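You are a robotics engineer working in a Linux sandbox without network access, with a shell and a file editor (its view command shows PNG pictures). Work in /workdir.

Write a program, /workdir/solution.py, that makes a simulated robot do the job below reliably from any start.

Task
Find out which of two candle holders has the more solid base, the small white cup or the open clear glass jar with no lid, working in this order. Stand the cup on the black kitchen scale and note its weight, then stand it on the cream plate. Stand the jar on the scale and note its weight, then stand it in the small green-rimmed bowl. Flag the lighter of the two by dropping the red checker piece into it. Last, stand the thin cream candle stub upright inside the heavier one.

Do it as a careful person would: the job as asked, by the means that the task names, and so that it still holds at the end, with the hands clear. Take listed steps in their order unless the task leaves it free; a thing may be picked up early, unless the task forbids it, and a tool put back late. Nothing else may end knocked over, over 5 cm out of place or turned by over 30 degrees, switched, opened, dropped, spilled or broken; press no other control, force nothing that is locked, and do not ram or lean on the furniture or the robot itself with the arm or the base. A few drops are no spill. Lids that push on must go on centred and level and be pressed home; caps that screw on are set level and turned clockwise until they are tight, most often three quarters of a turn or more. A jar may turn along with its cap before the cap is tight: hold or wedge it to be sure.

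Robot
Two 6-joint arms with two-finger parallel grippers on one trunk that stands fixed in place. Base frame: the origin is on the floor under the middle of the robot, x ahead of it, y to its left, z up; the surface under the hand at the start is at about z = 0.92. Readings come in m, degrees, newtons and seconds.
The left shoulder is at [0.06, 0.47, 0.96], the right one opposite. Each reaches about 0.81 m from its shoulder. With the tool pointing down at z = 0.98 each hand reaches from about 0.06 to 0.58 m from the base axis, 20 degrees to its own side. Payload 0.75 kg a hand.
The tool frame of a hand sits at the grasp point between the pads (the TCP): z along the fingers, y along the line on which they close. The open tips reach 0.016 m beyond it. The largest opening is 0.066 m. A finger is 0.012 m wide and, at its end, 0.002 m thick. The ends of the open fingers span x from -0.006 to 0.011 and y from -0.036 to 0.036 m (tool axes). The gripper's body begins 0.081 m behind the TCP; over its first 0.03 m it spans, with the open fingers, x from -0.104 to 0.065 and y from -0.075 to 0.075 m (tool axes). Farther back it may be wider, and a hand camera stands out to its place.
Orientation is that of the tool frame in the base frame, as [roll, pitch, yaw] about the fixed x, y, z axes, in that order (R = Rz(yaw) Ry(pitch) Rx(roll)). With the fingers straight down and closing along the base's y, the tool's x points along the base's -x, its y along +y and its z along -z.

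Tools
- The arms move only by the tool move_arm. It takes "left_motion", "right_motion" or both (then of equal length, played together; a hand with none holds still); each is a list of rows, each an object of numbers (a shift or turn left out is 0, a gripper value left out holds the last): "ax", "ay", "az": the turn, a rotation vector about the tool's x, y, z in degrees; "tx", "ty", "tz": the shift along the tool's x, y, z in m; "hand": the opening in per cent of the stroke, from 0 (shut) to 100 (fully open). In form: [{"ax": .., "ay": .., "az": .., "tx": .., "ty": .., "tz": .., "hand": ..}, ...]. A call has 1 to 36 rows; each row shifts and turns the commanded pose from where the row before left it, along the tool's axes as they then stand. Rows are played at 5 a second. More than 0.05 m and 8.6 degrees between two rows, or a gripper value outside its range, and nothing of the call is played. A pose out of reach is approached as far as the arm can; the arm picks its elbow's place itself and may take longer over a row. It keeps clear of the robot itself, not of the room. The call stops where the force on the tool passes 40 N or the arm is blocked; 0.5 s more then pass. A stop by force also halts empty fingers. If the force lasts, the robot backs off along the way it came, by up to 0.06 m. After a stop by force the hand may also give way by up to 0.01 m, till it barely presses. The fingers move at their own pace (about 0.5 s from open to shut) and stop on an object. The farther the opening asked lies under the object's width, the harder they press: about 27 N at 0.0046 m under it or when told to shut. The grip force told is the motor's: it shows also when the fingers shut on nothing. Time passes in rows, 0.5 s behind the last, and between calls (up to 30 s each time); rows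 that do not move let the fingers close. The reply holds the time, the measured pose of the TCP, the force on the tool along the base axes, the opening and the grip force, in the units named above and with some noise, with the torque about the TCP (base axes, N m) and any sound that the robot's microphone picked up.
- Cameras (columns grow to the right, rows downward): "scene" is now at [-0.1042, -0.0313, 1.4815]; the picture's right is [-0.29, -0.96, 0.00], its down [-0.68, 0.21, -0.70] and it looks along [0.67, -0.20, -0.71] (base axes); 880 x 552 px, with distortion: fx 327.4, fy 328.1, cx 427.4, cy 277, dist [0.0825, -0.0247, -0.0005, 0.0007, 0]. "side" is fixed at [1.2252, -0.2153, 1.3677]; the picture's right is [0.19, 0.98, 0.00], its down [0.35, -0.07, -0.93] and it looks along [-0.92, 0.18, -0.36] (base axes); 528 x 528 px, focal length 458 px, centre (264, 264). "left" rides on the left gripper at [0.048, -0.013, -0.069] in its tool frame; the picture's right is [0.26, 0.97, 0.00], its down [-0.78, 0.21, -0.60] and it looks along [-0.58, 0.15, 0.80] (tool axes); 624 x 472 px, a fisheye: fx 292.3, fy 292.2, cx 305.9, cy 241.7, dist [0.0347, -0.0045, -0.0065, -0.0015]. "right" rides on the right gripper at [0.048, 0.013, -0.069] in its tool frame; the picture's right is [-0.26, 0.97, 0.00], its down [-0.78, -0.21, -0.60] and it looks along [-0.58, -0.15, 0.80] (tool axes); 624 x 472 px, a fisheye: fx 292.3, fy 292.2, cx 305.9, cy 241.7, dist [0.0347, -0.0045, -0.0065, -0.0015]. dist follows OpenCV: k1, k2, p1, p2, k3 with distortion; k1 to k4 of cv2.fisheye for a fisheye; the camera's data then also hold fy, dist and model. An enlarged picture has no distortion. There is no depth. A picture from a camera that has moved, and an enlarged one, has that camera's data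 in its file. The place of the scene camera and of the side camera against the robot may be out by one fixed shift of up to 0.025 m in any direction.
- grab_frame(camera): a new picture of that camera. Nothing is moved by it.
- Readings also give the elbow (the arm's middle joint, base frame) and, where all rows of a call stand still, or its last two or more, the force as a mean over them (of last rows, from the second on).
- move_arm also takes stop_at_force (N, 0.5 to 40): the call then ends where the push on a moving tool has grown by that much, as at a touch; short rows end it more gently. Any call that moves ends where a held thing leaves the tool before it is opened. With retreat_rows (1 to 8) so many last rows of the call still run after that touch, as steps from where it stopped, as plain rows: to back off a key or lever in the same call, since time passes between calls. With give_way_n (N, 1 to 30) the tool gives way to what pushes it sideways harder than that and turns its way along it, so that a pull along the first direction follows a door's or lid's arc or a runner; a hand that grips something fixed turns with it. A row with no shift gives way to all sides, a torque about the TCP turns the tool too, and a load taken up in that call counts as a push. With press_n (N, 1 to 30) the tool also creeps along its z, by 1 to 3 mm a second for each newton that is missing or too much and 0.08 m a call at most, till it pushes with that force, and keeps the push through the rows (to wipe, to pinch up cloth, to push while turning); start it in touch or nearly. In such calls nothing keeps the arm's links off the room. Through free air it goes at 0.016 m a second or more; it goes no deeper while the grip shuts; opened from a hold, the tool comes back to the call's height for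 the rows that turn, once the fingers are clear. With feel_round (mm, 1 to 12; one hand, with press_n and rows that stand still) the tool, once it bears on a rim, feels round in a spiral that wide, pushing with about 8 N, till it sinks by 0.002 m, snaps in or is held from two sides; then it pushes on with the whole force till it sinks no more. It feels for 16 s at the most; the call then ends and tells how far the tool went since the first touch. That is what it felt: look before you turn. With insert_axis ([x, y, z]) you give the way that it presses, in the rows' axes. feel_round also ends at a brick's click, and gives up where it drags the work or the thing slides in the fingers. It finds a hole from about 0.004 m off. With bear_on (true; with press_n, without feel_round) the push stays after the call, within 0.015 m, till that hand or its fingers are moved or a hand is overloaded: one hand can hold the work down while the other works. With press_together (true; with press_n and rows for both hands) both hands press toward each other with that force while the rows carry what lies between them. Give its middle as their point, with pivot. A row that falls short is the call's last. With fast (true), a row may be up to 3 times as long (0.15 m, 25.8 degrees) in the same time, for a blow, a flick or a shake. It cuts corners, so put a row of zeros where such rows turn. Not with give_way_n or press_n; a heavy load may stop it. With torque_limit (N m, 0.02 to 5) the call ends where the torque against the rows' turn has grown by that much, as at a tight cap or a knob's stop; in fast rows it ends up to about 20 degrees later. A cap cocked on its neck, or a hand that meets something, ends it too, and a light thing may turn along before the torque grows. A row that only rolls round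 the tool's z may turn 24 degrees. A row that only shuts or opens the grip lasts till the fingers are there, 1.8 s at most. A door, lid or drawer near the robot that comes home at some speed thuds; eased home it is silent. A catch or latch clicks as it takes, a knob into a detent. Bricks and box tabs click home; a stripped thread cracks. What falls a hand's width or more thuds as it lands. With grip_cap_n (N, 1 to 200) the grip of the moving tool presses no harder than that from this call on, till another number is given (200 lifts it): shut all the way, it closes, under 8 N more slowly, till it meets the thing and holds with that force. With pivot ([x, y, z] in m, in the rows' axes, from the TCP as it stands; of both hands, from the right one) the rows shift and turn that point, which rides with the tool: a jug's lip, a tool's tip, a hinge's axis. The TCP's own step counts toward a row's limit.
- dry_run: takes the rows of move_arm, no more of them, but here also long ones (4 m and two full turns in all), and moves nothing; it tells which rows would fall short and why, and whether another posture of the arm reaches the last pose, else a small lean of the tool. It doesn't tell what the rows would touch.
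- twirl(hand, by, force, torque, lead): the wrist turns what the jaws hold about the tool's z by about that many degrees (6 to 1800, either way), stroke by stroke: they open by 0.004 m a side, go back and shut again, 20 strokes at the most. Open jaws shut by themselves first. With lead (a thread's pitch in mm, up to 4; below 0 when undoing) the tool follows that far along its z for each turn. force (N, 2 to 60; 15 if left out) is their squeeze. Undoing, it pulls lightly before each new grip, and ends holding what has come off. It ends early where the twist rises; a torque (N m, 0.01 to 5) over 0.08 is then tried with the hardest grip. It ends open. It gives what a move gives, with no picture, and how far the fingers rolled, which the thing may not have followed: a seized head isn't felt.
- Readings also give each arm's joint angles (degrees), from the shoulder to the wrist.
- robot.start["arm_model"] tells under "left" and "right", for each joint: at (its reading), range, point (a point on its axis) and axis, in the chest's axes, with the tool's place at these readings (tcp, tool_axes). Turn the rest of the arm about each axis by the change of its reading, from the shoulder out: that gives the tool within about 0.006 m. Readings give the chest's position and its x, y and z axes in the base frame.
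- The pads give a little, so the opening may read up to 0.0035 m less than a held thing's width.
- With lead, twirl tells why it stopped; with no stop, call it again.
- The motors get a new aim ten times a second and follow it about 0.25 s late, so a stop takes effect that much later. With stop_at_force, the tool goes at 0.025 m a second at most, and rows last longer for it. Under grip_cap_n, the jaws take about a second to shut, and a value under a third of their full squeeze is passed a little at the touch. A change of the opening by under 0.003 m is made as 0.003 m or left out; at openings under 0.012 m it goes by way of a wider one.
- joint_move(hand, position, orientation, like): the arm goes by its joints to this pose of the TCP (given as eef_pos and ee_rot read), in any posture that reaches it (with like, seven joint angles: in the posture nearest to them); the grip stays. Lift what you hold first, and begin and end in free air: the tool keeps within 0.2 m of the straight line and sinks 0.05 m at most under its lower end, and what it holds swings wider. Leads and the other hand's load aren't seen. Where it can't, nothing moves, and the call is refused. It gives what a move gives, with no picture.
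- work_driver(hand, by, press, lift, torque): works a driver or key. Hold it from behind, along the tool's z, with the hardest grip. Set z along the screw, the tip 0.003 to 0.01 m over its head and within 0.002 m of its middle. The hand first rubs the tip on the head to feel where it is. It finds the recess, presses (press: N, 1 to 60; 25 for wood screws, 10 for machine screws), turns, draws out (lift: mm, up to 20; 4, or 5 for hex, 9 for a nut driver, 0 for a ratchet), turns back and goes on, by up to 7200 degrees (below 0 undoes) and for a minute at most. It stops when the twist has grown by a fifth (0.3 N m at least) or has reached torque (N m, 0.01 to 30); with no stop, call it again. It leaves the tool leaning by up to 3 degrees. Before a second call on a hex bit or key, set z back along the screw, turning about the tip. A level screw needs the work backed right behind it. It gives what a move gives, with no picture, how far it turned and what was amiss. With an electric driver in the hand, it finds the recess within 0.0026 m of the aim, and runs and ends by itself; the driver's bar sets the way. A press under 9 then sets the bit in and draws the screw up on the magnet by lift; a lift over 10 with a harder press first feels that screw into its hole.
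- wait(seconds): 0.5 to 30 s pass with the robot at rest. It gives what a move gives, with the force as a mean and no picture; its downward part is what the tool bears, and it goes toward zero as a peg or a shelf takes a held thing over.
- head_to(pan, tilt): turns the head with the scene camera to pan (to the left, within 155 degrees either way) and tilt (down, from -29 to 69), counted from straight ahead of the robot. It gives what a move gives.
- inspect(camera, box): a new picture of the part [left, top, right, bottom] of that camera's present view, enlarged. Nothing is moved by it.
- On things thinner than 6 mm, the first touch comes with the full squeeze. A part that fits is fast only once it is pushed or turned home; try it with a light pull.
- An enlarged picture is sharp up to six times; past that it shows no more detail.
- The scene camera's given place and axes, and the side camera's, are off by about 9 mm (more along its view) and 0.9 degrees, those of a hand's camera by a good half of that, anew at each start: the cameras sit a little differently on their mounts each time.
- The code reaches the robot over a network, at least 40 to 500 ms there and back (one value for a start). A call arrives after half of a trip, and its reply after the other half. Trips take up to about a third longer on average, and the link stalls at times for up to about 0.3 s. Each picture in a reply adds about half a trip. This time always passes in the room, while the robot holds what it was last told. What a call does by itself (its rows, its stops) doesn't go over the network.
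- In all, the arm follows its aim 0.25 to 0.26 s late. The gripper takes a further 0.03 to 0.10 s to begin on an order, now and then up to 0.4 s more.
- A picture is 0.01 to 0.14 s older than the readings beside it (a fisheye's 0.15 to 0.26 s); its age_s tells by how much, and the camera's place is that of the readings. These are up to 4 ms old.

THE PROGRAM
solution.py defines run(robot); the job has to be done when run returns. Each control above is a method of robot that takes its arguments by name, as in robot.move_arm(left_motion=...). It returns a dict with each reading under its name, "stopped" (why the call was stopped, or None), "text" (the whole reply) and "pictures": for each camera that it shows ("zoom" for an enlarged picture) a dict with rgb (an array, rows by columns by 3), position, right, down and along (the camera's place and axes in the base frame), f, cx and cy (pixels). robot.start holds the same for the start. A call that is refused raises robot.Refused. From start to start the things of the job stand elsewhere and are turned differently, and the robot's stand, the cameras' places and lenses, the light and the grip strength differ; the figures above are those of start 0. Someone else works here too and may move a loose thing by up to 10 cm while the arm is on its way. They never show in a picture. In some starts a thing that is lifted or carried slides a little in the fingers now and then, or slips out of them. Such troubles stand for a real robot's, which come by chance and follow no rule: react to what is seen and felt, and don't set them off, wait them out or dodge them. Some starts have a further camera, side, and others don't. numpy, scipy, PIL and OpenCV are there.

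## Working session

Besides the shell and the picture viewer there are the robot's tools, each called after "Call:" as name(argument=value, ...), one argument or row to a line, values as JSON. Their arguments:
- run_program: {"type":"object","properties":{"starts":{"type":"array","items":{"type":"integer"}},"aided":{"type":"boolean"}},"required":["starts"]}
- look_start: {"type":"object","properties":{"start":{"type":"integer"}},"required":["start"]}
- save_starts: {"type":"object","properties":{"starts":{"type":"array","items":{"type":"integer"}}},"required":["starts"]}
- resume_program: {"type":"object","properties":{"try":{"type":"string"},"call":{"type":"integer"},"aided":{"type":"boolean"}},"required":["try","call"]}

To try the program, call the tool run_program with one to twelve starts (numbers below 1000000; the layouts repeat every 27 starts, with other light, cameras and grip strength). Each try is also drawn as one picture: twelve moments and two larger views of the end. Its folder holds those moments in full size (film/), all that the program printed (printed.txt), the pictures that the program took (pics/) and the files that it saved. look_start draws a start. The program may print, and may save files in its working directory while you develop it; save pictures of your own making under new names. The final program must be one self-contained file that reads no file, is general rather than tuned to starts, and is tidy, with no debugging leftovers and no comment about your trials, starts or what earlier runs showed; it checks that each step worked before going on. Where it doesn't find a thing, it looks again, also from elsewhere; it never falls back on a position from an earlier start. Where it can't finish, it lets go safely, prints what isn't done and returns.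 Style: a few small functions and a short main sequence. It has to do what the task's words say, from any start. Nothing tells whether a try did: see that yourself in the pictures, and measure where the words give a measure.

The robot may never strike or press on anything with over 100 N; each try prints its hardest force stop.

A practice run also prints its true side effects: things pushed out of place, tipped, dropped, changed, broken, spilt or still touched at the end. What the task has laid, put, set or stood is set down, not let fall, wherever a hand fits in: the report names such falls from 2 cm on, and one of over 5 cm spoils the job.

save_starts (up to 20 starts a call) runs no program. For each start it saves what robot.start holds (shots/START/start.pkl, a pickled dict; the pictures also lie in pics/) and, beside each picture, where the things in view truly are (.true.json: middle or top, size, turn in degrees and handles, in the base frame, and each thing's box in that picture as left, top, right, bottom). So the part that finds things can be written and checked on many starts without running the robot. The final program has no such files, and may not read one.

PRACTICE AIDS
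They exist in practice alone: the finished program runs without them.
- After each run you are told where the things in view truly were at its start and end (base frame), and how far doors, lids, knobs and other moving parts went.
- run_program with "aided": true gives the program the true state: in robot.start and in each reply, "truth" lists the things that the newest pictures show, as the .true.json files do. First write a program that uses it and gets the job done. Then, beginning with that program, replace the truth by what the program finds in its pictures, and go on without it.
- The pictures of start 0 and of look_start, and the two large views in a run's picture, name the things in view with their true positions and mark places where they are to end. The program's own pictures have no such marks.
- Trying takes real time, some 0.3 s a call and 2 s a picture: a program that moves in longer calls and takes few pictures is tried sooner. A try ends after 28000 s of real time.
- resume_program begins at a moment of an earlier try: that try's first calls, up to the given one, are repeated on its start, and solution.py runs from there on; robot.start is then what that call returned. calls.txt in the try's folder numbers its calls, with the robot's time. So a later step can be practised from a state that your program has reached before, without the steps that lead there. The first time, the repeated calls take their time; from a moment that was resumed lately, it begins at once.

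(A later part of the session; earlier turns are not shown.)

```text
  mv l 264.1 d [  2.  -1. -41.] err [ 0.1 -0.   1.3] 0.3 F [0.  0.8 6.7] w 0.0531 0.0
  mv l 266.6 d [  0.  -0. -34.] err [-0.5  0.7  0. ] 0.2 F [-0.6 -1.3  5.6] w 0.0531 0.1
   TRUE candle [0.254 0.288 0.92 ] tilt 0 yaw -2.0 rel tcp [  1.  -1. -59.]
  grip 0 0.017 33.5 [ 1.2 -0.3  5.3]
   TRUE candle [0.258 0.291 0.921] tilt 2 yaw -10.0 rel tcp [  5.   2. -57.]
  mv l 270.9 d [-3.  3. 61.] err [-0.2  0.7 -2.4] 0.6 F [ 1.4 -1.6 -9.4] w 0.017 33.1
   TRUE candle [0.255 0.295 0.98 ] tilt 2 yaw -8.0 rel tcp [  5.   3. -57.]
  mv l 273.3 d [ 0.  0. 34.] err [-0.2 -0.1 -0.5] 0.0 F [ 0.7 -1.6 -8.4] w 0.017 33.2
  mv l 276.1 d [206. -62.   0.] err [-0.5 -1.6  1.3] 0.4 F [-16.3   8.5 -11.4] w 0.017 32.7
   TRUE candle [0.458 0.228 1.015] tilt 2 yaw 4.0 rel tcp [  2.   0. -57.]
  mv l 278.1 d [  6.   3. -21.] err [1.4 0.8 2.4] 0.5 F [ 1.8 -1.4  6.1] w 0.017 33.3
  mv l 279.3 d [-1. -1. -2.] err [ 0.7  0.6 -1. ] 0.2 F [-2.1  1.6  1.2] w 0.017 33.3
   TRUE candle [0.464 0.232 0.993] tilt 2 yaw 4.0 rel tcp [  2.   0. -57.]
  mv l 282.7 d [ -0.  -1. -50.] err [-0.8  0.1 -0.8] 0.2 F [ 2.  -0.9  5.9] w 0.017 33.2
  mv l 283.9 d [ 1. -0. -3.] err [-0.8  0.2 -0.1] 0.5 F [ 1.4 -0.4  6.5] w 0.017 33.2
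   TRUE candle [0.463 0.232 0.939] tilt 2 yaw 4.0 rel tcp [  2.   1. -57.]
  mv l 285.1 d [ 1. -0. -3.] err [-0.3 -0.5 -0.9] 0.1 F [ 0.9 -2.8  6.1] w 0.017 33.4
   TRUE candle [0.463 0.231 0.936] tilt 2 yaw 3.0 rel tcp [  2.   1. -56.]
  mv l 286.4 d [ 0.  0. -3.] err [-0.2  0.1 -0.6] 0.1 F [ 1.5 -2.3  5. ] w 0.017 33.0
   TRUE candle [0.463 0.231 0.932] tilt 2 yaw 3.0 rel tcp [  2.   0. -57.]
  mv l 287.6 d [ 0. -0. -3.] err [ 0.6 -0.3  2. ] 0.2 F [ 7.1 -4.6 15.2] w 0.017 33.2
   TRUE candle [0.464 0.231 0.931] tilt 2 yaw 3.0 rel tcp [  2.   1. -57.]
  mv l 288.8 d [-1.  0. -3.] err [ 0.9 -0.4  3. ] 0.6 F [ 9.7 -5.5 17.8] w 0.017 33.3
   TRUE candle [0.464 0.231 0.931] tilt 2 yaw 3.0 rel tcp [  1.   1. -57.]
  grip 55 0.033 0.0 [ 4.1 -2.4 13. ]
   TRUE candle [0.464 0.231 0.931] tilt 1 yaw 3.0 rel tcp [  1.   0. -54.]
  mv l 293.1 d [-0.  0. 35.] err [-0.4  0.8 -5.2] 0.5 F [ 0.3  0.6 -8.6] w 0.0358 0.1
  mv l 294.8 d [-3.  2. 50.] err [-0.1 -0.5  0.4] 0.3 F [-1.  -0.2 -7.6] w 0.0659 0.1
   TRUE candle [0.461 0.234 0.931] tilt 0 yaw 4.0 rel tcp [   2.    1. -134.]
  mv l 296.8 d [-7.  4. 55.] err [-0.3  0.   3.3] 0.2 F [-17.6   9.7 -12.9] w 0.0659 0.0
  mv l 299.2 d [-142.  233.   37.] err [1.7 0.  2.4] 0.3 F [11.2 -1.   7.7] w 0.0659 0.1

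start 10: the program ran to its end; ended at 255 s after 223 calls; force stops 0; side effects: none; picture: runs/014_start10/film.png
truly, at the start (base frame, m): espresso cup middle [0.549, 0.02, 0.949], turned 0.0 degrees; kitchen scale pan top [0.388, -0.02, 0.938], turned -90.0 degrees; side plate middle [0.434, 0.221, 0.932], turned 95.0 degrees; mason jar middle [0.554, -0.096, 0.964], turned 33.0 degrees; pudding basin middle [0.501, -0.314, 0.943], turned 9.0 degrees; checker middle [0.262, -0.236, 0.924], turned 49.0 degrees; candle stub middle [0.289, 0.237, 0.952], turned 145.0 degrees; egg scale middle [0.42, 0.4, 0.962], turned 0.0 degrees; egg scale pan middle [0.468, 0.4, 0.967], slid to 0.0001 (shut 0.0, open 0.006); kitchen scale tare button middle [0.284, -0.075, 0.939], slid to -0.0 (shut 0.0, open 0.002)
truly, at the end (base frame, m): espresso cup middle [0.453, 0.222, 0.954], turned 9.0 degrees; kitchen scale pan top [0.388, -0.02, 0.938], turned -90.0 degrees; side plate middle [0.434, 0.221, 0.932], turned 95.0 degrees; mason jar middle [0.521, -0.072, 0.964], turned 39.0 degrees; pudding basin middle [0.501, -0.314, 0.943], turned 9.0 degrees; checker middle [0.521, -0.073, 0.928], turned 40.0 degrees; candle stub middle [0.434, 0.218, 0.963], turned 156.0 degrees; egg scale middle [0.42, 0.4, 0.962], turned 0.0 degrees; egg scale pan middle [0.468, 0.4, 0.967], slid to 0.0001 (shut 0.0, open 0.006)
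truly, parts that move: egg scale pan slides from 0 (shut) to 6 (open) mm: 0.1 at the start, 0.1 to 0.1 on the way, 0.1 at the end; kitchen scale tare button slides from 0 (shut) to 2 (open) mm: -0 at the start, -0 to -0 on the way, -0 at the end; island drawer slides from 0 (shut) to 410 (open) mm: 0 at the start, 0 to 0 on the way, 0 at the end
 l 222.2 d [-1. -1. -1.] err [ 1.4  0.8 -0.8] 0.1 F [0.9 0.1 6.6] w 0.053 0.0
  mv l 223.3 d [-1. -1.  1.] err [-0.9 -0.3 -1.1] 0.1 F [-3.2  5.1 -5.7] w 0.053 0.0
  mv l 225.2 d [  1.  -0. -32.] err [-0.1 -0.5  2.4] 0.3 F [ 0.5 -1.2  8. ] w 0.053 0.1
  mv l 226.3 d [ 0.  0. -2.] err [-0.4  0.2 -1.1] 0.4 F [-1.  -1.2  5.8] w 0.053 0.0
   TRUE candle [0.289 0.237 0.92 ] tilt 0 yaw 145.0 rel tcp [  1.  -1. -58.]
  grip 0 0.0174 33.1 [ 0.  -2.4  7.3]
   TRUE candle [0.289 0.237 0.92 ] tilt 0 yaw 145.0 rel tcp [  1.  -1. -57.]
  mv l 229.9 d [-3.  2. 62.] err [-0.4  1.1 -3.5] 0.8 F [-0.6  0.5 -9.4] w 0.0174 33.2
   TRUE candle [0.286 0.242 0.978] tilt 0 yaw 145.0 rel tcp [  1.   1. -58.]
  mv l 231.7 d [ 0.  0. 36.] err [-0.5 -0.8 -0.1] 0.0 F [-0.1  1.4 -9.8] w 0.0174 33.0
  mv l 234.0 d [146. -18.   0.] err [-1.2 -1.   1.1] 0.4 F [-17.4  10.6 -11. ] w 0.0174 33.2
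   TRUE candle [0.43  0.221 1.015] tilt 1 yaw 157.0 rel tcp [  1.  -1. -58.]
  mv l 235.8 d [  5.  -1. -21.] err [ 1.3 -0.9  2.1] 0.5 F [ 3.1 -2.6  7.3] w 0.0174 33.1
  mv l 236.9 d [-1.  1. -2.] err [ 0.2  0.5 -1.3] 0.3 F [10.5 -7.   7.1] w 0.0174 33.9
   TRUE candle [0.435 0.221 0.992] tilt 0 yaw 157.0 rel tcp [  1.   0. -58.]
  mv l 239.8 d [ -0.  -1. -49.] err [-0.2  1.4 -0.5] 0.2 F [ 3.  -2.2  7.5] w 0.0174 33.1
  mv l 240.9 d [ 0. -1. -3.] err [-0.7  1.  -0.8] 0.2 F [ 4.  -2.6  7.3] w 0.0174 32.5
   TRUE candle [0.434 0.22  0.939] tilt 0 yaw 157.0 rel tcp [  1.  -0. -58.]
  mv l 242.0 d [ 1. -1. -3.] err [-0.8 -0.  -0.6] 0.4 F [ 3.1 -3.   7.7] w 0.0174 32.8
   TRUE candle [0.434 0.219 0.935] tilt 0 yaw 157.0 rel tcp [  1.  -0. -58.]
  mv l 243.1 d [ 1.  0. -3.] err [ 0.5 -0.3 -1. ] 0.2 F [ 3.8 -1.7  7.4] w 0.0174 32.5
   TRUE candle [0.435 0.219 0.931] tilt 0 yaw 157.0 rel tcp [  1.   0. -58.]
  mv l 244.2 d [-1.  0. -3.] err [ 0.1 -0.4  2.6] 0.7 F [ 16.2 -10.3   8.5] w 0.0174 33.4
   TRUE candle [0.435 0.218 0.931] tilt 1 yaw 156.0 rel tcp [  1.  -1. -58.]
  grip 55 0.0361 0.1 [-4.3  3.7 -2.9]
   TRUE candle [0.435 0.218 0.931] tilt 0 yaw 156.0 rel tcp [  1.  -1. -58.]
  mv l 248.7 d [-0.  0. 35.] err [-0.9 -0.5 -3.1] 0.2 F [-3.7  0.9 -8.5] w 0.0364 0.0
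  mv l 250.1 d [-3.  2. 50.] err [ 0.4 -0.5 -1.4] 0.6 F [ -2.4   1.4 -10.1] w 0.066 0.1
   TRUE candle [0.434 0.218 0.931] tilt 0 yaw 156.0 rel tcp [   3.   -2. -138.]
  mv l 251.9 d [-6.  4. 51.] err [ 1.3 -0.9  3.4] 0.6 F [-17.9  12.7 -15.3] w 0.066 0.1
  mv l 254.4 d [-116.  246.   36.] err [-0.6  0.8  1.3] 0.4 F [10.1 -1.3 10.2] w 0.066 0.1

start 11: the program ran to its end; ended at 222 s after 234 calls; force stops 0; side effects: none; picture: runs/014_start11/film.png
truly, at the start (base frame, m): espresso cup middle [0.599, -0.13, 0.949], turned 0.0 degrees; kitchen scale pan top [0.438, -0.17, 0.938], turned -90.0 degrees; side plate middle [0.49, 0.05, 0.932], turned -92.0 degrees; mason jar middle [0.593, -0.226, 0.964], turned -55.0 degrees; pudding basin middle [0.504, -0.474, 0.943], turned 92.0 degrees; checker middle [0.321, -0.293, 0.924], turned 38.0 degrees; candle stub middle [0.358, 0.103, 0.952], turned -129.0 degrees; kitchen scale tare button middle [0.334, -0.225, 0.939], slid to -0.0 (shut 0.0, open 0.002); kitchen scale middle [0.42, -0.17, 0.929], turned -90.0 degrees; egg scale middle [0.47, 0.25, 0.962], turned 0.0 degrees; egg scale pan middle [0.518, 0.25, 0.967], slid to 0.0001 (shut 0.0, open 0.006)
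truly, at the end (base frame, m): espresso cup middle [0.499, 0.065, 0.954], turned 60.0 degrees; kitchen scale pan top [0.438, -0.17, 0.938], turned -90.0 degrees; side plate middle [0.49, 0.05, 0.932], turned -92.0 degrees; mason jar middle [0.506, -0.477, 0.971], turned -61.0 degrees; pudding basin middle [0.504, -0.474, 0.943], turned 92.0 degrees; checker middle [0.508, -0.478, 0.935], turned 2.0 degrees; candle stub middle [0.49, 0.049, 0.963], turned -121.0 degrees; kitchen scale tare button middle [0.334, -0.225, 0.939], slid to -0.0 (shut 0.0, open 0.002); egg scale middle [0.47, 0.25, 0.962], turned 0.0 degrees; egg scale pan middle [0.518, 0.25, 0.967], slid to 0.0001 (shut 0.0, open 0.006); kitchen scale middle [0.42, -0.17, 0.929], turned -90.0 degrees
truly, parts that move: kitchen scale tare button slides from 0 (shut) to 2 (open) mm: -0 at the start, -0 to -0 on the way, -0 at the end; egg scale pan slides from 0 (shut) to 6 (open) mm: 0.1 at the start, 0.1 to 0.1 on the way, 0.1 at the end
 [ 0.5 -0.8 -2.1] 0.2 F [ 8.9 -9.   3.9] w 0.0527 0.0
  mv l 194.2 d [-1.  1.  2.] err [-0.4 -0.  -3. ] 0.0 F [ 12.1 -13.8   2.4] w 0.0527 0.1
  mv l 195.1 d [0. 0. 3.] err [-1.2  1.1 -3.3] 0.4 F [-0.7  0.1 -8.2] w 0.0527 0.1
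  mv l 196.7 d [  2.  -3. -29.] err [-0.1 -1.1  3.8] 0.4 F [ 1.  -3.   7.2] w 0.0527 0.0
  mv l 197.7 d [ 0.  1. -4.] err [ 0.1 -0.2  0.3] 0.3 F [ 1.6 -2.4  8.2] w 0.0527 0.1
   TRUE candle [0.358 0.103 0.92 ] tilt 0 yaw -129.0 rel tcp [  1.  -1. -59.]
  grip 0 0.017 30.5 [ 4.1 -4.4  9. ]
   TRUE candle [0.357 0.102 0.92 ] tilt 1 yaw -128.0 rel tcp [ -1.  -2. -57.]
  mv l 201.1 d [-11.  13.  62.] err [-1.4  1.3 -4.5] 0.7 F [-1.   0.3 -9.5] w 0.017 31.0
   TRUE candle [0.344 0.116 0.977] tilt 1 yaw -128.0 rel tcp [ -1.  -2. -58.]
  mv l 202.4 d [ 0.  0. 37.] err [-0.1  0.1  0.7] 0.1 F [-1.3 -0.4 -9.6] w 0.017 30.8
  mv l 204.5 d [133. -57.  -1.] err [-1.9  0.3  4.4] 0.3 F [-20.8  21.6 -14.5] w 0.017 30.6
   TRUE candle [0.476 0.06  1.018] tilt 1 yaw -121.0 rel tcp [ -1.  -2. -58.]
  mv l 206.0 d [ 13. -12. -24.] err [ 0.7  0.5 -0. ] 0.2 F [-21.9  20.6 -10.8] w 0.017 30.8
   TRUE candle [0.49  0.048 0.995] tilt 0 yaw -121.0 rel tcp [ -1.  -2. -57.]
  mv l 208.6 d [ -1.   0. -52.] err [ 2.1 -0.7  0.8] 0.1 F [ 22.6 -22.2   5.8] w 0.017 31.2
  mv l 209.5 d [-2.  1. -3.] err [ 0.5  0.7 -1.8] 0.3 F [ 23.5 -22.8   5.7] w 0.017 30.8
   TRUE candle [0.49  0.049 0.939] tilt 1 yaw -121.0 rel tcp [ -0.  -2. -57.]
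  mv l 210.5 d [-0. -1. -3.] err [0.  0.8 1.5] 0.2 F [ 22.  -21.    5.3] w 0.017 30.9
   TRUE candle [0.49  0.049 0.937] tilt 1 yaw -121.0 rel tcp [  0.  -2. -57.]
  mv l 211.4 d [-0. -1. -3.] err [ 0.7  0.7 -3. ] 0.4 F [ 20.2 -19.1   7.5] w 0.017 30.9
   TRUE candle [0.49  0.049 0.931] tilt 1 yaw -121.0 rel tcp [ -1.  -2. -57.]
  mv l 212.4 d [-1. -1. -3.] err [1.  0.7 2.9] 0.7 F [ 9.4 -7.3 10.8] w 0.017 31.0
   TRUE candle [0.49  0.049 0.931] tilt 0 yaw -121.0 rel tcp [ -1.  -2. -57.]
  grip 55 0.0359 0.1 [-13.8  12.2  -7.1]
   TRUE candle [0.49  0.049 0.931] tilt 0 yaw -121.0 rel tcp [ -0.  -3. -57.]
  mv l 215.9 d [-1.  1. 35.] err [-3.4 -0.9 -7.7] 0.7 F [-19.   16.9 -10.4] w 0.0359 0.1
  mv l 217.2 d [-9.  9. 47.] err [ 1.1 -0.5 -0.2] 0.5 F [ -1.2   2.8 -10.2] w 0.0659 0.1
   TRUE candle [0.49  0.049 0.931] tilt 0 yaw -121.0 rel tcp [  12.  -11. -131.]
  mv l 218.7 d [-23.  23.  58.] err [-0.2  0.2  3.2] 0.8 F [ -2.2   2.2 -10.8] w 0.0659 0.1
  mv l 221.6 d [-145.  387.   36.] err [-0.3 -0.3  6. ] 0.9 F [11.4 -1.6  8.5] w 0.0659 0.1

start 15: the program ran to its end; ended at 264 s after 255 calls; force stops 0; side effects: demitasse2 is still touched; picture: runs/014_start15/film.png
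truly, at the start (base frame, m): espresso cup middle [0.625, -0.038, 0.949], turned 180.0 degrees; kitchen scale pan top [0.388, -0.02, 0.938], turned -90.0 degrees; side plate middle [0.44, 0.2, 0.932], turned -92.0 degrees; mason jar middle [0.564, -0.248, 0.964], turned -173.0 degrees; pudding basin middle [0.413, -0.295, 0.943], turned 37.0 degrees; checker middle [0.295, -0.254, 0.924], turned -85.0 degrees; candle stub middle [0.251, 0.104, 0.952], turned 70.0 degrees; egg scale middle [0.42, 0.4, 0.962], turned 0.0 degrees; kitchen scale tare button middle [0.284, -0.075, 0.939], slid to -0.0 (shut 0.0, open 0.002); egg scale pan middle [0.468, 0.4, 0.967], slid to 0.0001 (shut 0.0, open 0.006); kitchen scale middle [0.37, -0.02, 0.929], turned -90.0 degrees
truly, at the end (base frame, m): espresso cup middle [0.304, 0.457, 1.125], turned -124.0 degrees; kitchen scale pan top [0.388, -0.02, 0.938], turned -90.0 degrees; side plate middle [0.44, 0.2, 0.932], turned -92.0 degrees; mason jar middle [0.412, -0.296, 0.971], turned -147.0 degrees; pudding basin middle [0.413, -0.295, 0.943], turned 37.0 degrees; checker middle [0.413, -0.295, 0.935], turned -101.0 degrees; candle stub middle [0.313, 0.474, 1.135], turned 127.0 degrees; egg scale middle [0.42, 0.4, 0.962], turned 0.0 degrees; egg scale pan middle [0.468, 0.4, 0.967], slid to 0.0001 (shut 0.0, open 0.006)
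truly, parts that move: kitchen scale tare button slides from 0 (shut) to 2 (open) mm: -0 at the start, -0 to -0 on the way, -0 at the end; egg scale pan slides from 0 (shut) to 6 (open) mm: 0.1 at the start, 0.1 to 0.1 on the way, 0.1 at the end; island drawer slides from 0 (shut) to 410 (open) mm: 0 at the start, 0 to 0 on the way, 0 at the end
] w 0.0524 0.1
  mv l 230.8 d [-0. -0. -2.] err [0.4 0.2 0. ] 0.2 F [-1.4  0.6  3.5] w 0.0524 0.0
  mv l 232.7 d [ -0.  -1. -33.] err [-0.1  0.2 -0.1] 0.2 F [ 3.2 -1.3  6.6] w 0.0524 0.1
   TRUE candle [0.251 0.104 0.92 ] tilt 0 yaw 70.0 rel tcp [  0.  -1. -59.]
  grip 0 0.0165 24.2 [-2.7  7.3  0.3]
   TRUE candle [0.258 0.106 0.92 ] tilt 3 yaw 70.0 rel tcp [  8.   1. -58.]
  mv l 236.2 d [-2.  3. 61.] err [-0.6  0.8 -3.4] 0.6 F [ -0.8   1.2 -10.1] w 0.0165 24.2
   TRUE candle [0.255 0.11  0.978] tilt 3 yaw 69.0 rel tcp [  7.   1. -58.]
  mv l 237.6 d [ 0.  0. 36.] err [0.2 0.  0.2] 0.2 F [ -5.6   8.8 -10.7] w 0.0165 23.5
  mv l 240.2 d [183.  89.  -0.] err [-0.5 -1.5  0. ] 0.1 F [-17.6  11.4 -11.9] w 0.0165 24.0
   TRUE candle [0.438 0.197 1.015] tilt 2 yaw 97.0 rel tcp [  7.   1. -57.]
  mv l 241.7 d [  3.   3. -21.] err [1.  0.9 1. ] 0.1 F [ 18.7 -13.3   8.8] w 0.0165 24.0
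  mv l 242.7 d [-1. -1. -1.] err [0.7 1.1 0.7] 0.1 F [ 17.9 -14.    8.2] w 0.0165 24.1
   TRUE candle [0.442 0.201 0.994] tilt 2 yaw 96.0 rel tcp [  8.   1. -57.]
  mv l 245.4 d [ -1.  -1. -51.] err [ 0.2 -0.4  4.1] 0.4 F [ 4.2 -1.9  6.9] w 0.0165 24.4
  mv l 246.4 d [-0.  0. -3.] err [ 0.2  0.5 -2.5] 0.2 F [ 5.5 -3.9  7.3] w 0.0162 23.9
   TRUE candle [0.44  0.2   0.942] tilt 3 yaw 96.0 rel tcp [  7.   0. -57.]
  mv l 247.4 d [-0. -0. -3.] err [-0.7  0.2 -0.9] 0.2 F [ 2.  -3.1  7.6] w 0.0162 24.1
   TRUE candle [0.439 0.2   0.938] tilt 2 yaw 96.0 rel tcp [  7.   1. -57.]
  mv l 248.4 d [ 1. -0. -3.] err [-1.   1.  -2.9] 0.2 F [ 3.7 -2.3  7.3] w 0.0162 24.1
   TRUE candle [0.439 0.201 0.932] tilt 2 yaw 96.0 rel tcp [  7.   1. -57.]
  mv l 249.4 d [ 1. -1. -3.] err [0.1 0.7 1.8] 0.3 F [10.8 -6.3 19.1] w 0.0162 24.4
   TRUE candle [0.44  0.2   0.931] tilt 2 yaw 96.0 rel tcp [  7.   0. -57.]
  mv l 250.4 d [-0. -1. -3.] err [0.2 0.6 2.9] 0.6 F [ 7.8 -4.6 19.6] w 0.0162 23.7
   TRUE candle [0.44  0.2   0.931] tilt 2 yaw 96.0 rel tcp [  7.   0. -57.]
  grip 55 0.0262 0.0 [-3.   3.2  9.6]
   TRUE candle [0.44  0.201 0.931] tilt 1 yaw 95.0 rel tcp [  7.   1. -55.]
  mv l 258.2 d [-0.  0. 35.] err [-1.4 -0.2 -7.5] 0.7 F [ -5.8   3.7 -11.2] w 0.0324 0.0
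  mv l 259.6 d [-3.  2. 50.] err [ 1.7 -1.6 -1.8] 0.6 F [ -3.7   3.8 -12. ] w 0.0324 0.1
   TRUE candle [0.436 0.204 1.005] tilt 1 yaw 91.0 rel tcp [  5.   4. -57.]
  mv l 261.2 d [-6.  4. 58.] err [-1.4 -2.1  2.4] 0.5 F [-18.   14.2 -17.2] w 0.0324 0.0
  mv l 263.6 d [-113.  268.   38.] err [-2.2  0.8  0.6] 0.2 F [10.5 -1.3  7.8] w 0.0324 0.1

start 18: the program ran to its end; ended at 220 s after 227 calls; force stops 0; side effects: none; picture: runs/014_start18/film.png
truly, at the start (base frame, m): espresso cup middle [0.599, -0.03, 0.949], turned 0.0 degrees; kitchen scale pan top [0.438, -0.07, 0.938], turned -90.0 degrees; side plate middle [0.472, 0.197, 0.932], turned -90.0 degrees; mason jar middle [0.54, -0.224, 0.964], turned 5.0 degrees; pudding basin middle [0.432, -0.378, 0.943], turned 85.0 degrees; checker middle [0.367, -0.2, 0.924], turned -115.0 degrees; candle stub middle [0.446, 0.042, 0.952], turned -107.0 degrees; kitchen scale tare button middle [0.334, -0.125, 0.939], slid to -0.0 (shut 0.0, open 0.002); egg scale middle [0.47, 0.35, 0.962], turned 0.0 degrees; kitchen scale middle [0.42, -0.07, 0.929], turned -90.0 degrees; egg scale pan middle [0.518, 0.35, 0.967], slid to 0.0001 (shut 0.0, open 0.006)
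truly, at the end (base frame, m): espresso cup middle [0.493, 0.203, 0.954], turned 18.0 degrees; kitchen scale pan top [0.438, -0.07, 0.938], turned -90.0 degrees; side plate middle [0.472, 0.197, 0.932], turned -90.0 degrees; mason jar middle [0.433, -0.379, 0.971], turned 0.0 degrees; pudding basin middle [0.432, -0.378, 0.943], turned 84.0 degrees; checker middle [0.434, -0.38, 0.935], turned -143.0 degrees; candle stub middle [0.477, 0.198, 0.963], turned -93.0 degrees; egg scale middle [0.47, 0.35, 0.962], turned 0.0 degrees; egg scale pan middle [0.518, 0.35, 0.967], slid to 0.0001 (shut 0.0, open 0.006); kitchen scale tare button middle [0.334, -0.125, 0.939], slid to -0.0 (shut 0.0, open 0.002)
truly, parts that move: kitchen scale tare button slides from 0 (shut) to 2 (open) mm: -0 at the start, -0 to -0 on the way, -0 at the end; egg scale pan slides from 0 (shut) to 6 (open) mm: 0.1 at the start, 0.1 to 0.1 on the way, 0.1 at the end
 193.7 d [ 0. -2.  4.] err [ 0.5 -0.4  2.5] 0.2 F [-3.8  4.7 -9.3] w 0.0526 0.0
  mv l 194.7 d [-1.  0. -3.] err [-0.3 -1.5  3. ] 0.4 F [-1.4 -0.3 -6. ] w 0.0526 0.1
   TRUE candle [0.446 0.042 0.92 ] tilt 0 yaw -107.0 rel tcp [  1.   1. -62.]
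  grip 0 0.0178 33.0 [ 6.2 -6.  -0.1]
   TRUE candle [0.444 0.041 0.921] tilt 4 yaw -107.0 rel tcp [ -1.  -0. -62.]
  mv l 197.7 d [-7. 10. 56.] err [ 1.3 -0.4 -3.6] 0.4 F [-1.2  2.2 -9.9] w 0.0178 32.7
   TRUE candle [0.439 0.05  0.974] tilt 4 yaw -106.0 rel tcp [ -0.  -1. -61.]
  mv l 199.0 d [ 0.  0. 40.] err [ 1.1 -0.2  2.3] 0.2 F [-21.7  25.1 -17.2] w 0.0178 32.8
  mv l 201.1 d [ 26. 153.  -2.] err [ 0.9  0.4 -4.7] 0.7 F [ 19.2 -13.3   8.6] w 0.0178 33.0
   TRUE candle [0.467 0.204 1.01 ] tilt 4 yaw -92.0 rel tcp [ -0.   1. -61.]
  mv l 202.4 d [  7.  -7. -16.] err [-1.3  0.2  1.6] 0.3 F [ 0.3 -2.2  7. ] w 0.0178 33.6
  mv l 203.3 d [ 1. -0. -2.] err [ 0.   0.4 -0.6] 0.2 F [-13.    8.5  -4.6] w 0.0178 33.2
   TRUE candle [0.474 0.197 0.993] tilt 4 yaw -92.0 rel tcp [ -1.   0. -61.]
  mv l 206.0 d [  0.  -0. -50.] err [ 0.3 -1.7  1.6] 0.3 F [ 2.6 -2.6  6.9] w 0.0178 33.4
  mv l 206.9 d [-0.  2. -3.] err [-0.3  0.7 -0.2] 0.2 F [ 6.1 -4.1  5.4] w 0.0178 33.1
   TRUE candle [0.475 0.198 0.942] tilt 4 yaw -92.0 rel tcp [  0.   0. -61.]
  mv l 207.9 d [ 0. -1. -3.] err [ 0.   0.4 -1.4] 0.1 F [ 2.6 -1.3  6.7] w 0.0178 33.1
   TRUE candle [0.475 0.197 0.937] tilt 4 yaw -92.0 rel tcp [ -0.  -0. -61.]
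  mv l 208.8 d [-0. -0. -3.] err [ 0.2  0.4 -0.9] 0.2 F [ 3.  -2.3  7.3] w 0.0178 32.5
   TRUE candle [0.475 0.197 0.933] tilt 4 yaw -92.0 rel tcp [ -0.  -0. -61.]
  mv l 209.8 d [-0. -0. -3.] err [1.1 0.3 1.1] 0.3 F [ 3.5 -2.5 10.3] w 0.0176 33.3
   TRUE candle [0.476 0.197 0.931] tilt 3 yaw -93.0 rel tcp [ -0.  -0. -61.]
  mv l 210.8 d [-1. -0. -3.] err [2.3 0.7 2.8] 0.7 F [10.7 -4.5 17.1] w 0.0174 32.8
   TRUE candle [0.477 0.197 0.931] tilt 2 yaw -93.0 rel tcp [ -1.  -1. -61.]
  grip 55 0.0364 0.1 [-8.   5.6 -4.2]
   TRUE candle [0.477 0.198 0.931] tilt 0 yaw -93.0 rel tcp [ -0.  -0. -61.]
  mv l 214.2 d [-1.  1. 35.] err [ -2.1  -1.6 -10.1] 0.9 F [-1.4  0.3 -8.8] w 0.0364 0.1
  mv l 215.6 d [-7.  5. 49.] err [-0.5 -0.7  0.1] 0.5 F [ -1.4   1.1 -10.4] w 0.066 0.0
   TRUE candle [0.477 0.198 0.931] tilt 0 yaw -93.0 rel tcp [  10.   -3. -135.]
  mv l 217.1 d [-18.  12.  54.] err [-0.6  0.1  2.2] 0.2 F [ -1.    0.8 -10.5] w 0.066 0.0
  mv l 219.4 d [-138.  256.   38.] err [-0.7 -1.5  3.1] 0.3 F [ 7.7 -0.8  3.1] w 0.066 0.3
```

```bash
cd /workdir; ls; ls dev runs; cat dev/arm.py
```

```text
dev
pics
runs
shots
solution.py
start0
view
dev:
aided.py
arm.py
common.py
geo.py
mont.py
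rec.py
show.py

runs:
003_start0
004_start3
005_start1
006_start2
007_start5
008_start8
009_start13
010_start47
011_start3
012_start11
012_start3
012_start8
013_start3
014_start0
014_start1
014_start10
014_start11
014_start15
014_start18
014_start2
014_start6
014_start7
014_start8
import numpy as np, cv2
from scipy.spatial.transform import Rotation
UP = np.array([0.0, 0.0, 1.0])
SAG = np.radians([0, -1.4, -0.4, 0, -0.15, 0])
PLAY = np.radians([0.12, 0.95, 0.35, 0.12, 0.18, 0.12])
def pointing(yaw, tilt):
    return Rotation.from_euler('ZY', [yaw, np.pi - tilt])
class Arm:
    def __init__(self, robot, side):
        self.robot, self.side = robot, side
        model = robot.start['arm_model'][side]
        chain = np.array([model['point'][1], model['point'][3], model['point'][5], model['tcp']])
        self.shoulder = chain[0] + robot.start['chest position']
        self.links = np.linalg.norm(np.diff(chain, axis=0), axis=1)
        self.drag = np.zeros(6)
        self.read(robot.start)
    def read(self, reply):
        self.reply = reply
        self.pos = np.array(reply[self.side + '_eef_pos'])
        self.rot = Rotation.from_euler('xyz', reply[self.side + '_ee_rot'], degrees=True)
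        self.width = reply[self.side + '_grip_width']
        self.force = np.array(reply[self.side + '_force'])
        return reply
    def pose(self, q):
        upper, fore = Rotation.from_euler('ZY', [q[:2], [q[0], q[1] + q[2]]])
        tool = fore * Rotation.from_euler('ZYZ', q[3:])
        return self.shoulder + sum(r.apply(UP) * l for r, l in zip((upper, fore, tool), self.links)), tool
    def joints(self, pos, rot):
        a, b, c = self.links
        wrist = pos - c * rot.apply(UP) - self.shoulder
        elbow = np.arccos(np.clip((wrist @ wrist - a * a - b * b) / (2 * a * b), -1, 1))
        lean = np.arctan2(np.hypot(*wrist[:2]), wrist[2]) - np.arctan2(b * np.sin(elbow), a + b * np.cos(elbow))
        yaw = np.arctan2(wrist[1], wrist[0])
        return np.r_[yaw, lean, elbow, (Rotation.from_euler('ZY', [yaw, lean + elbow]).inv() * rot).as_euler('ZYZ')]
    def give(self, q):
        lever = np.ones(6)
        lever[1] = (self.links[0] * np.sin(q[1]) + self.links[1] * np.sin(q[1] + q[2])) / 0.45
        return lever * SAG, lever * PLAY
    def aim(self, q, drag):
        sag, play = self.give(q)
        return q + sag + play * drag
    def play(self, rows, **options):
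        return self.read(self.robot.move_arm(**{self.side + '_motion': rows}, **options))
    def move(self, pos, rot=None, speed=0.12, hand=None, **options):
        rot = self.rot if rot is None else rot
        shift, turn = pos - self.pos, (self.rot.inv() * rot).as_rotvec()
        count = int(min(33, 1 + max(np.linalg.norm(shift) / (speed / 5), np.linalg.norm(turn) / 0.08)))
        q, drag, rows = self.joints(self.pos, self.rot), self.drag, []
        last_pos, last_rot = self.pose(self.aim(q, drag))
        for share in np.arange(1, count + 1) / count:
            q, before = self.joints(self.pos + share * shift, self.rot * Rotation.from_rotvec(share * turn)), q
            drag = np.clip(drag + (q - before) / np.radians(0.08), -1, 1)
            next_pos, next_rot = self.pose(self.aim(q, drag))
            step = np.r_[last_rot.inv().apply(next_pos - last_pos), (last_rot.inv() * next_rot).as_rotvec(degrees=True)]
            parts = 1 + int(np.linalg.norm(step[:3]) > 0.048)
            rows += [dict(zip(('tx', 'ty', 'tz', 'ax', 'ay', 'az'), (step / parts).tolist()))] * parts
            last_pos, last_rot = next_pos, next_rot
        if hand is not None: rows[0] = dict(rows[0], hand=hand)
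        reply = self.play(rows + [{'tx': 0}], **options)
        reached = self.joints(self.pos, self.rot)
        sag, play = self.give(reached)
        self.raw = (self.aim(q, drag) - reached - sag) / play
        self.drag = np.clip(self.raw, -1, 1)
        print('  mv', self.side[0], reply['time'], 'd', np.round(shift * 1000), 'err', np.round((self.pos - pos) * 1000, 1), np.round(np.degrees((self.rot * rot.inv()).magnitude()), 1), 'F', self.force, 'w', self.width, reply[self.side + '_finger_force'])
        return reply
    def settle(self, pos, rot=None, tolerance=0.0015, **k):
        rot = self.rot if rot is None else rot
        for _ in range(4):
            self.move(pos, rot, **k)
            if np.linalg.norm(self.pos - pos) < tolerance: break
    def grip(self, percent, **k):
        r = self.play([{'hand': percent}, {'tx': 0}], **k)
        print('  grip', percent, self.width, r[self.side + '_finger_force'], self.force)
    def bearing(self, p):
        d = p - self.shoulder
        return np.arctan2(d[1], d[0])
```

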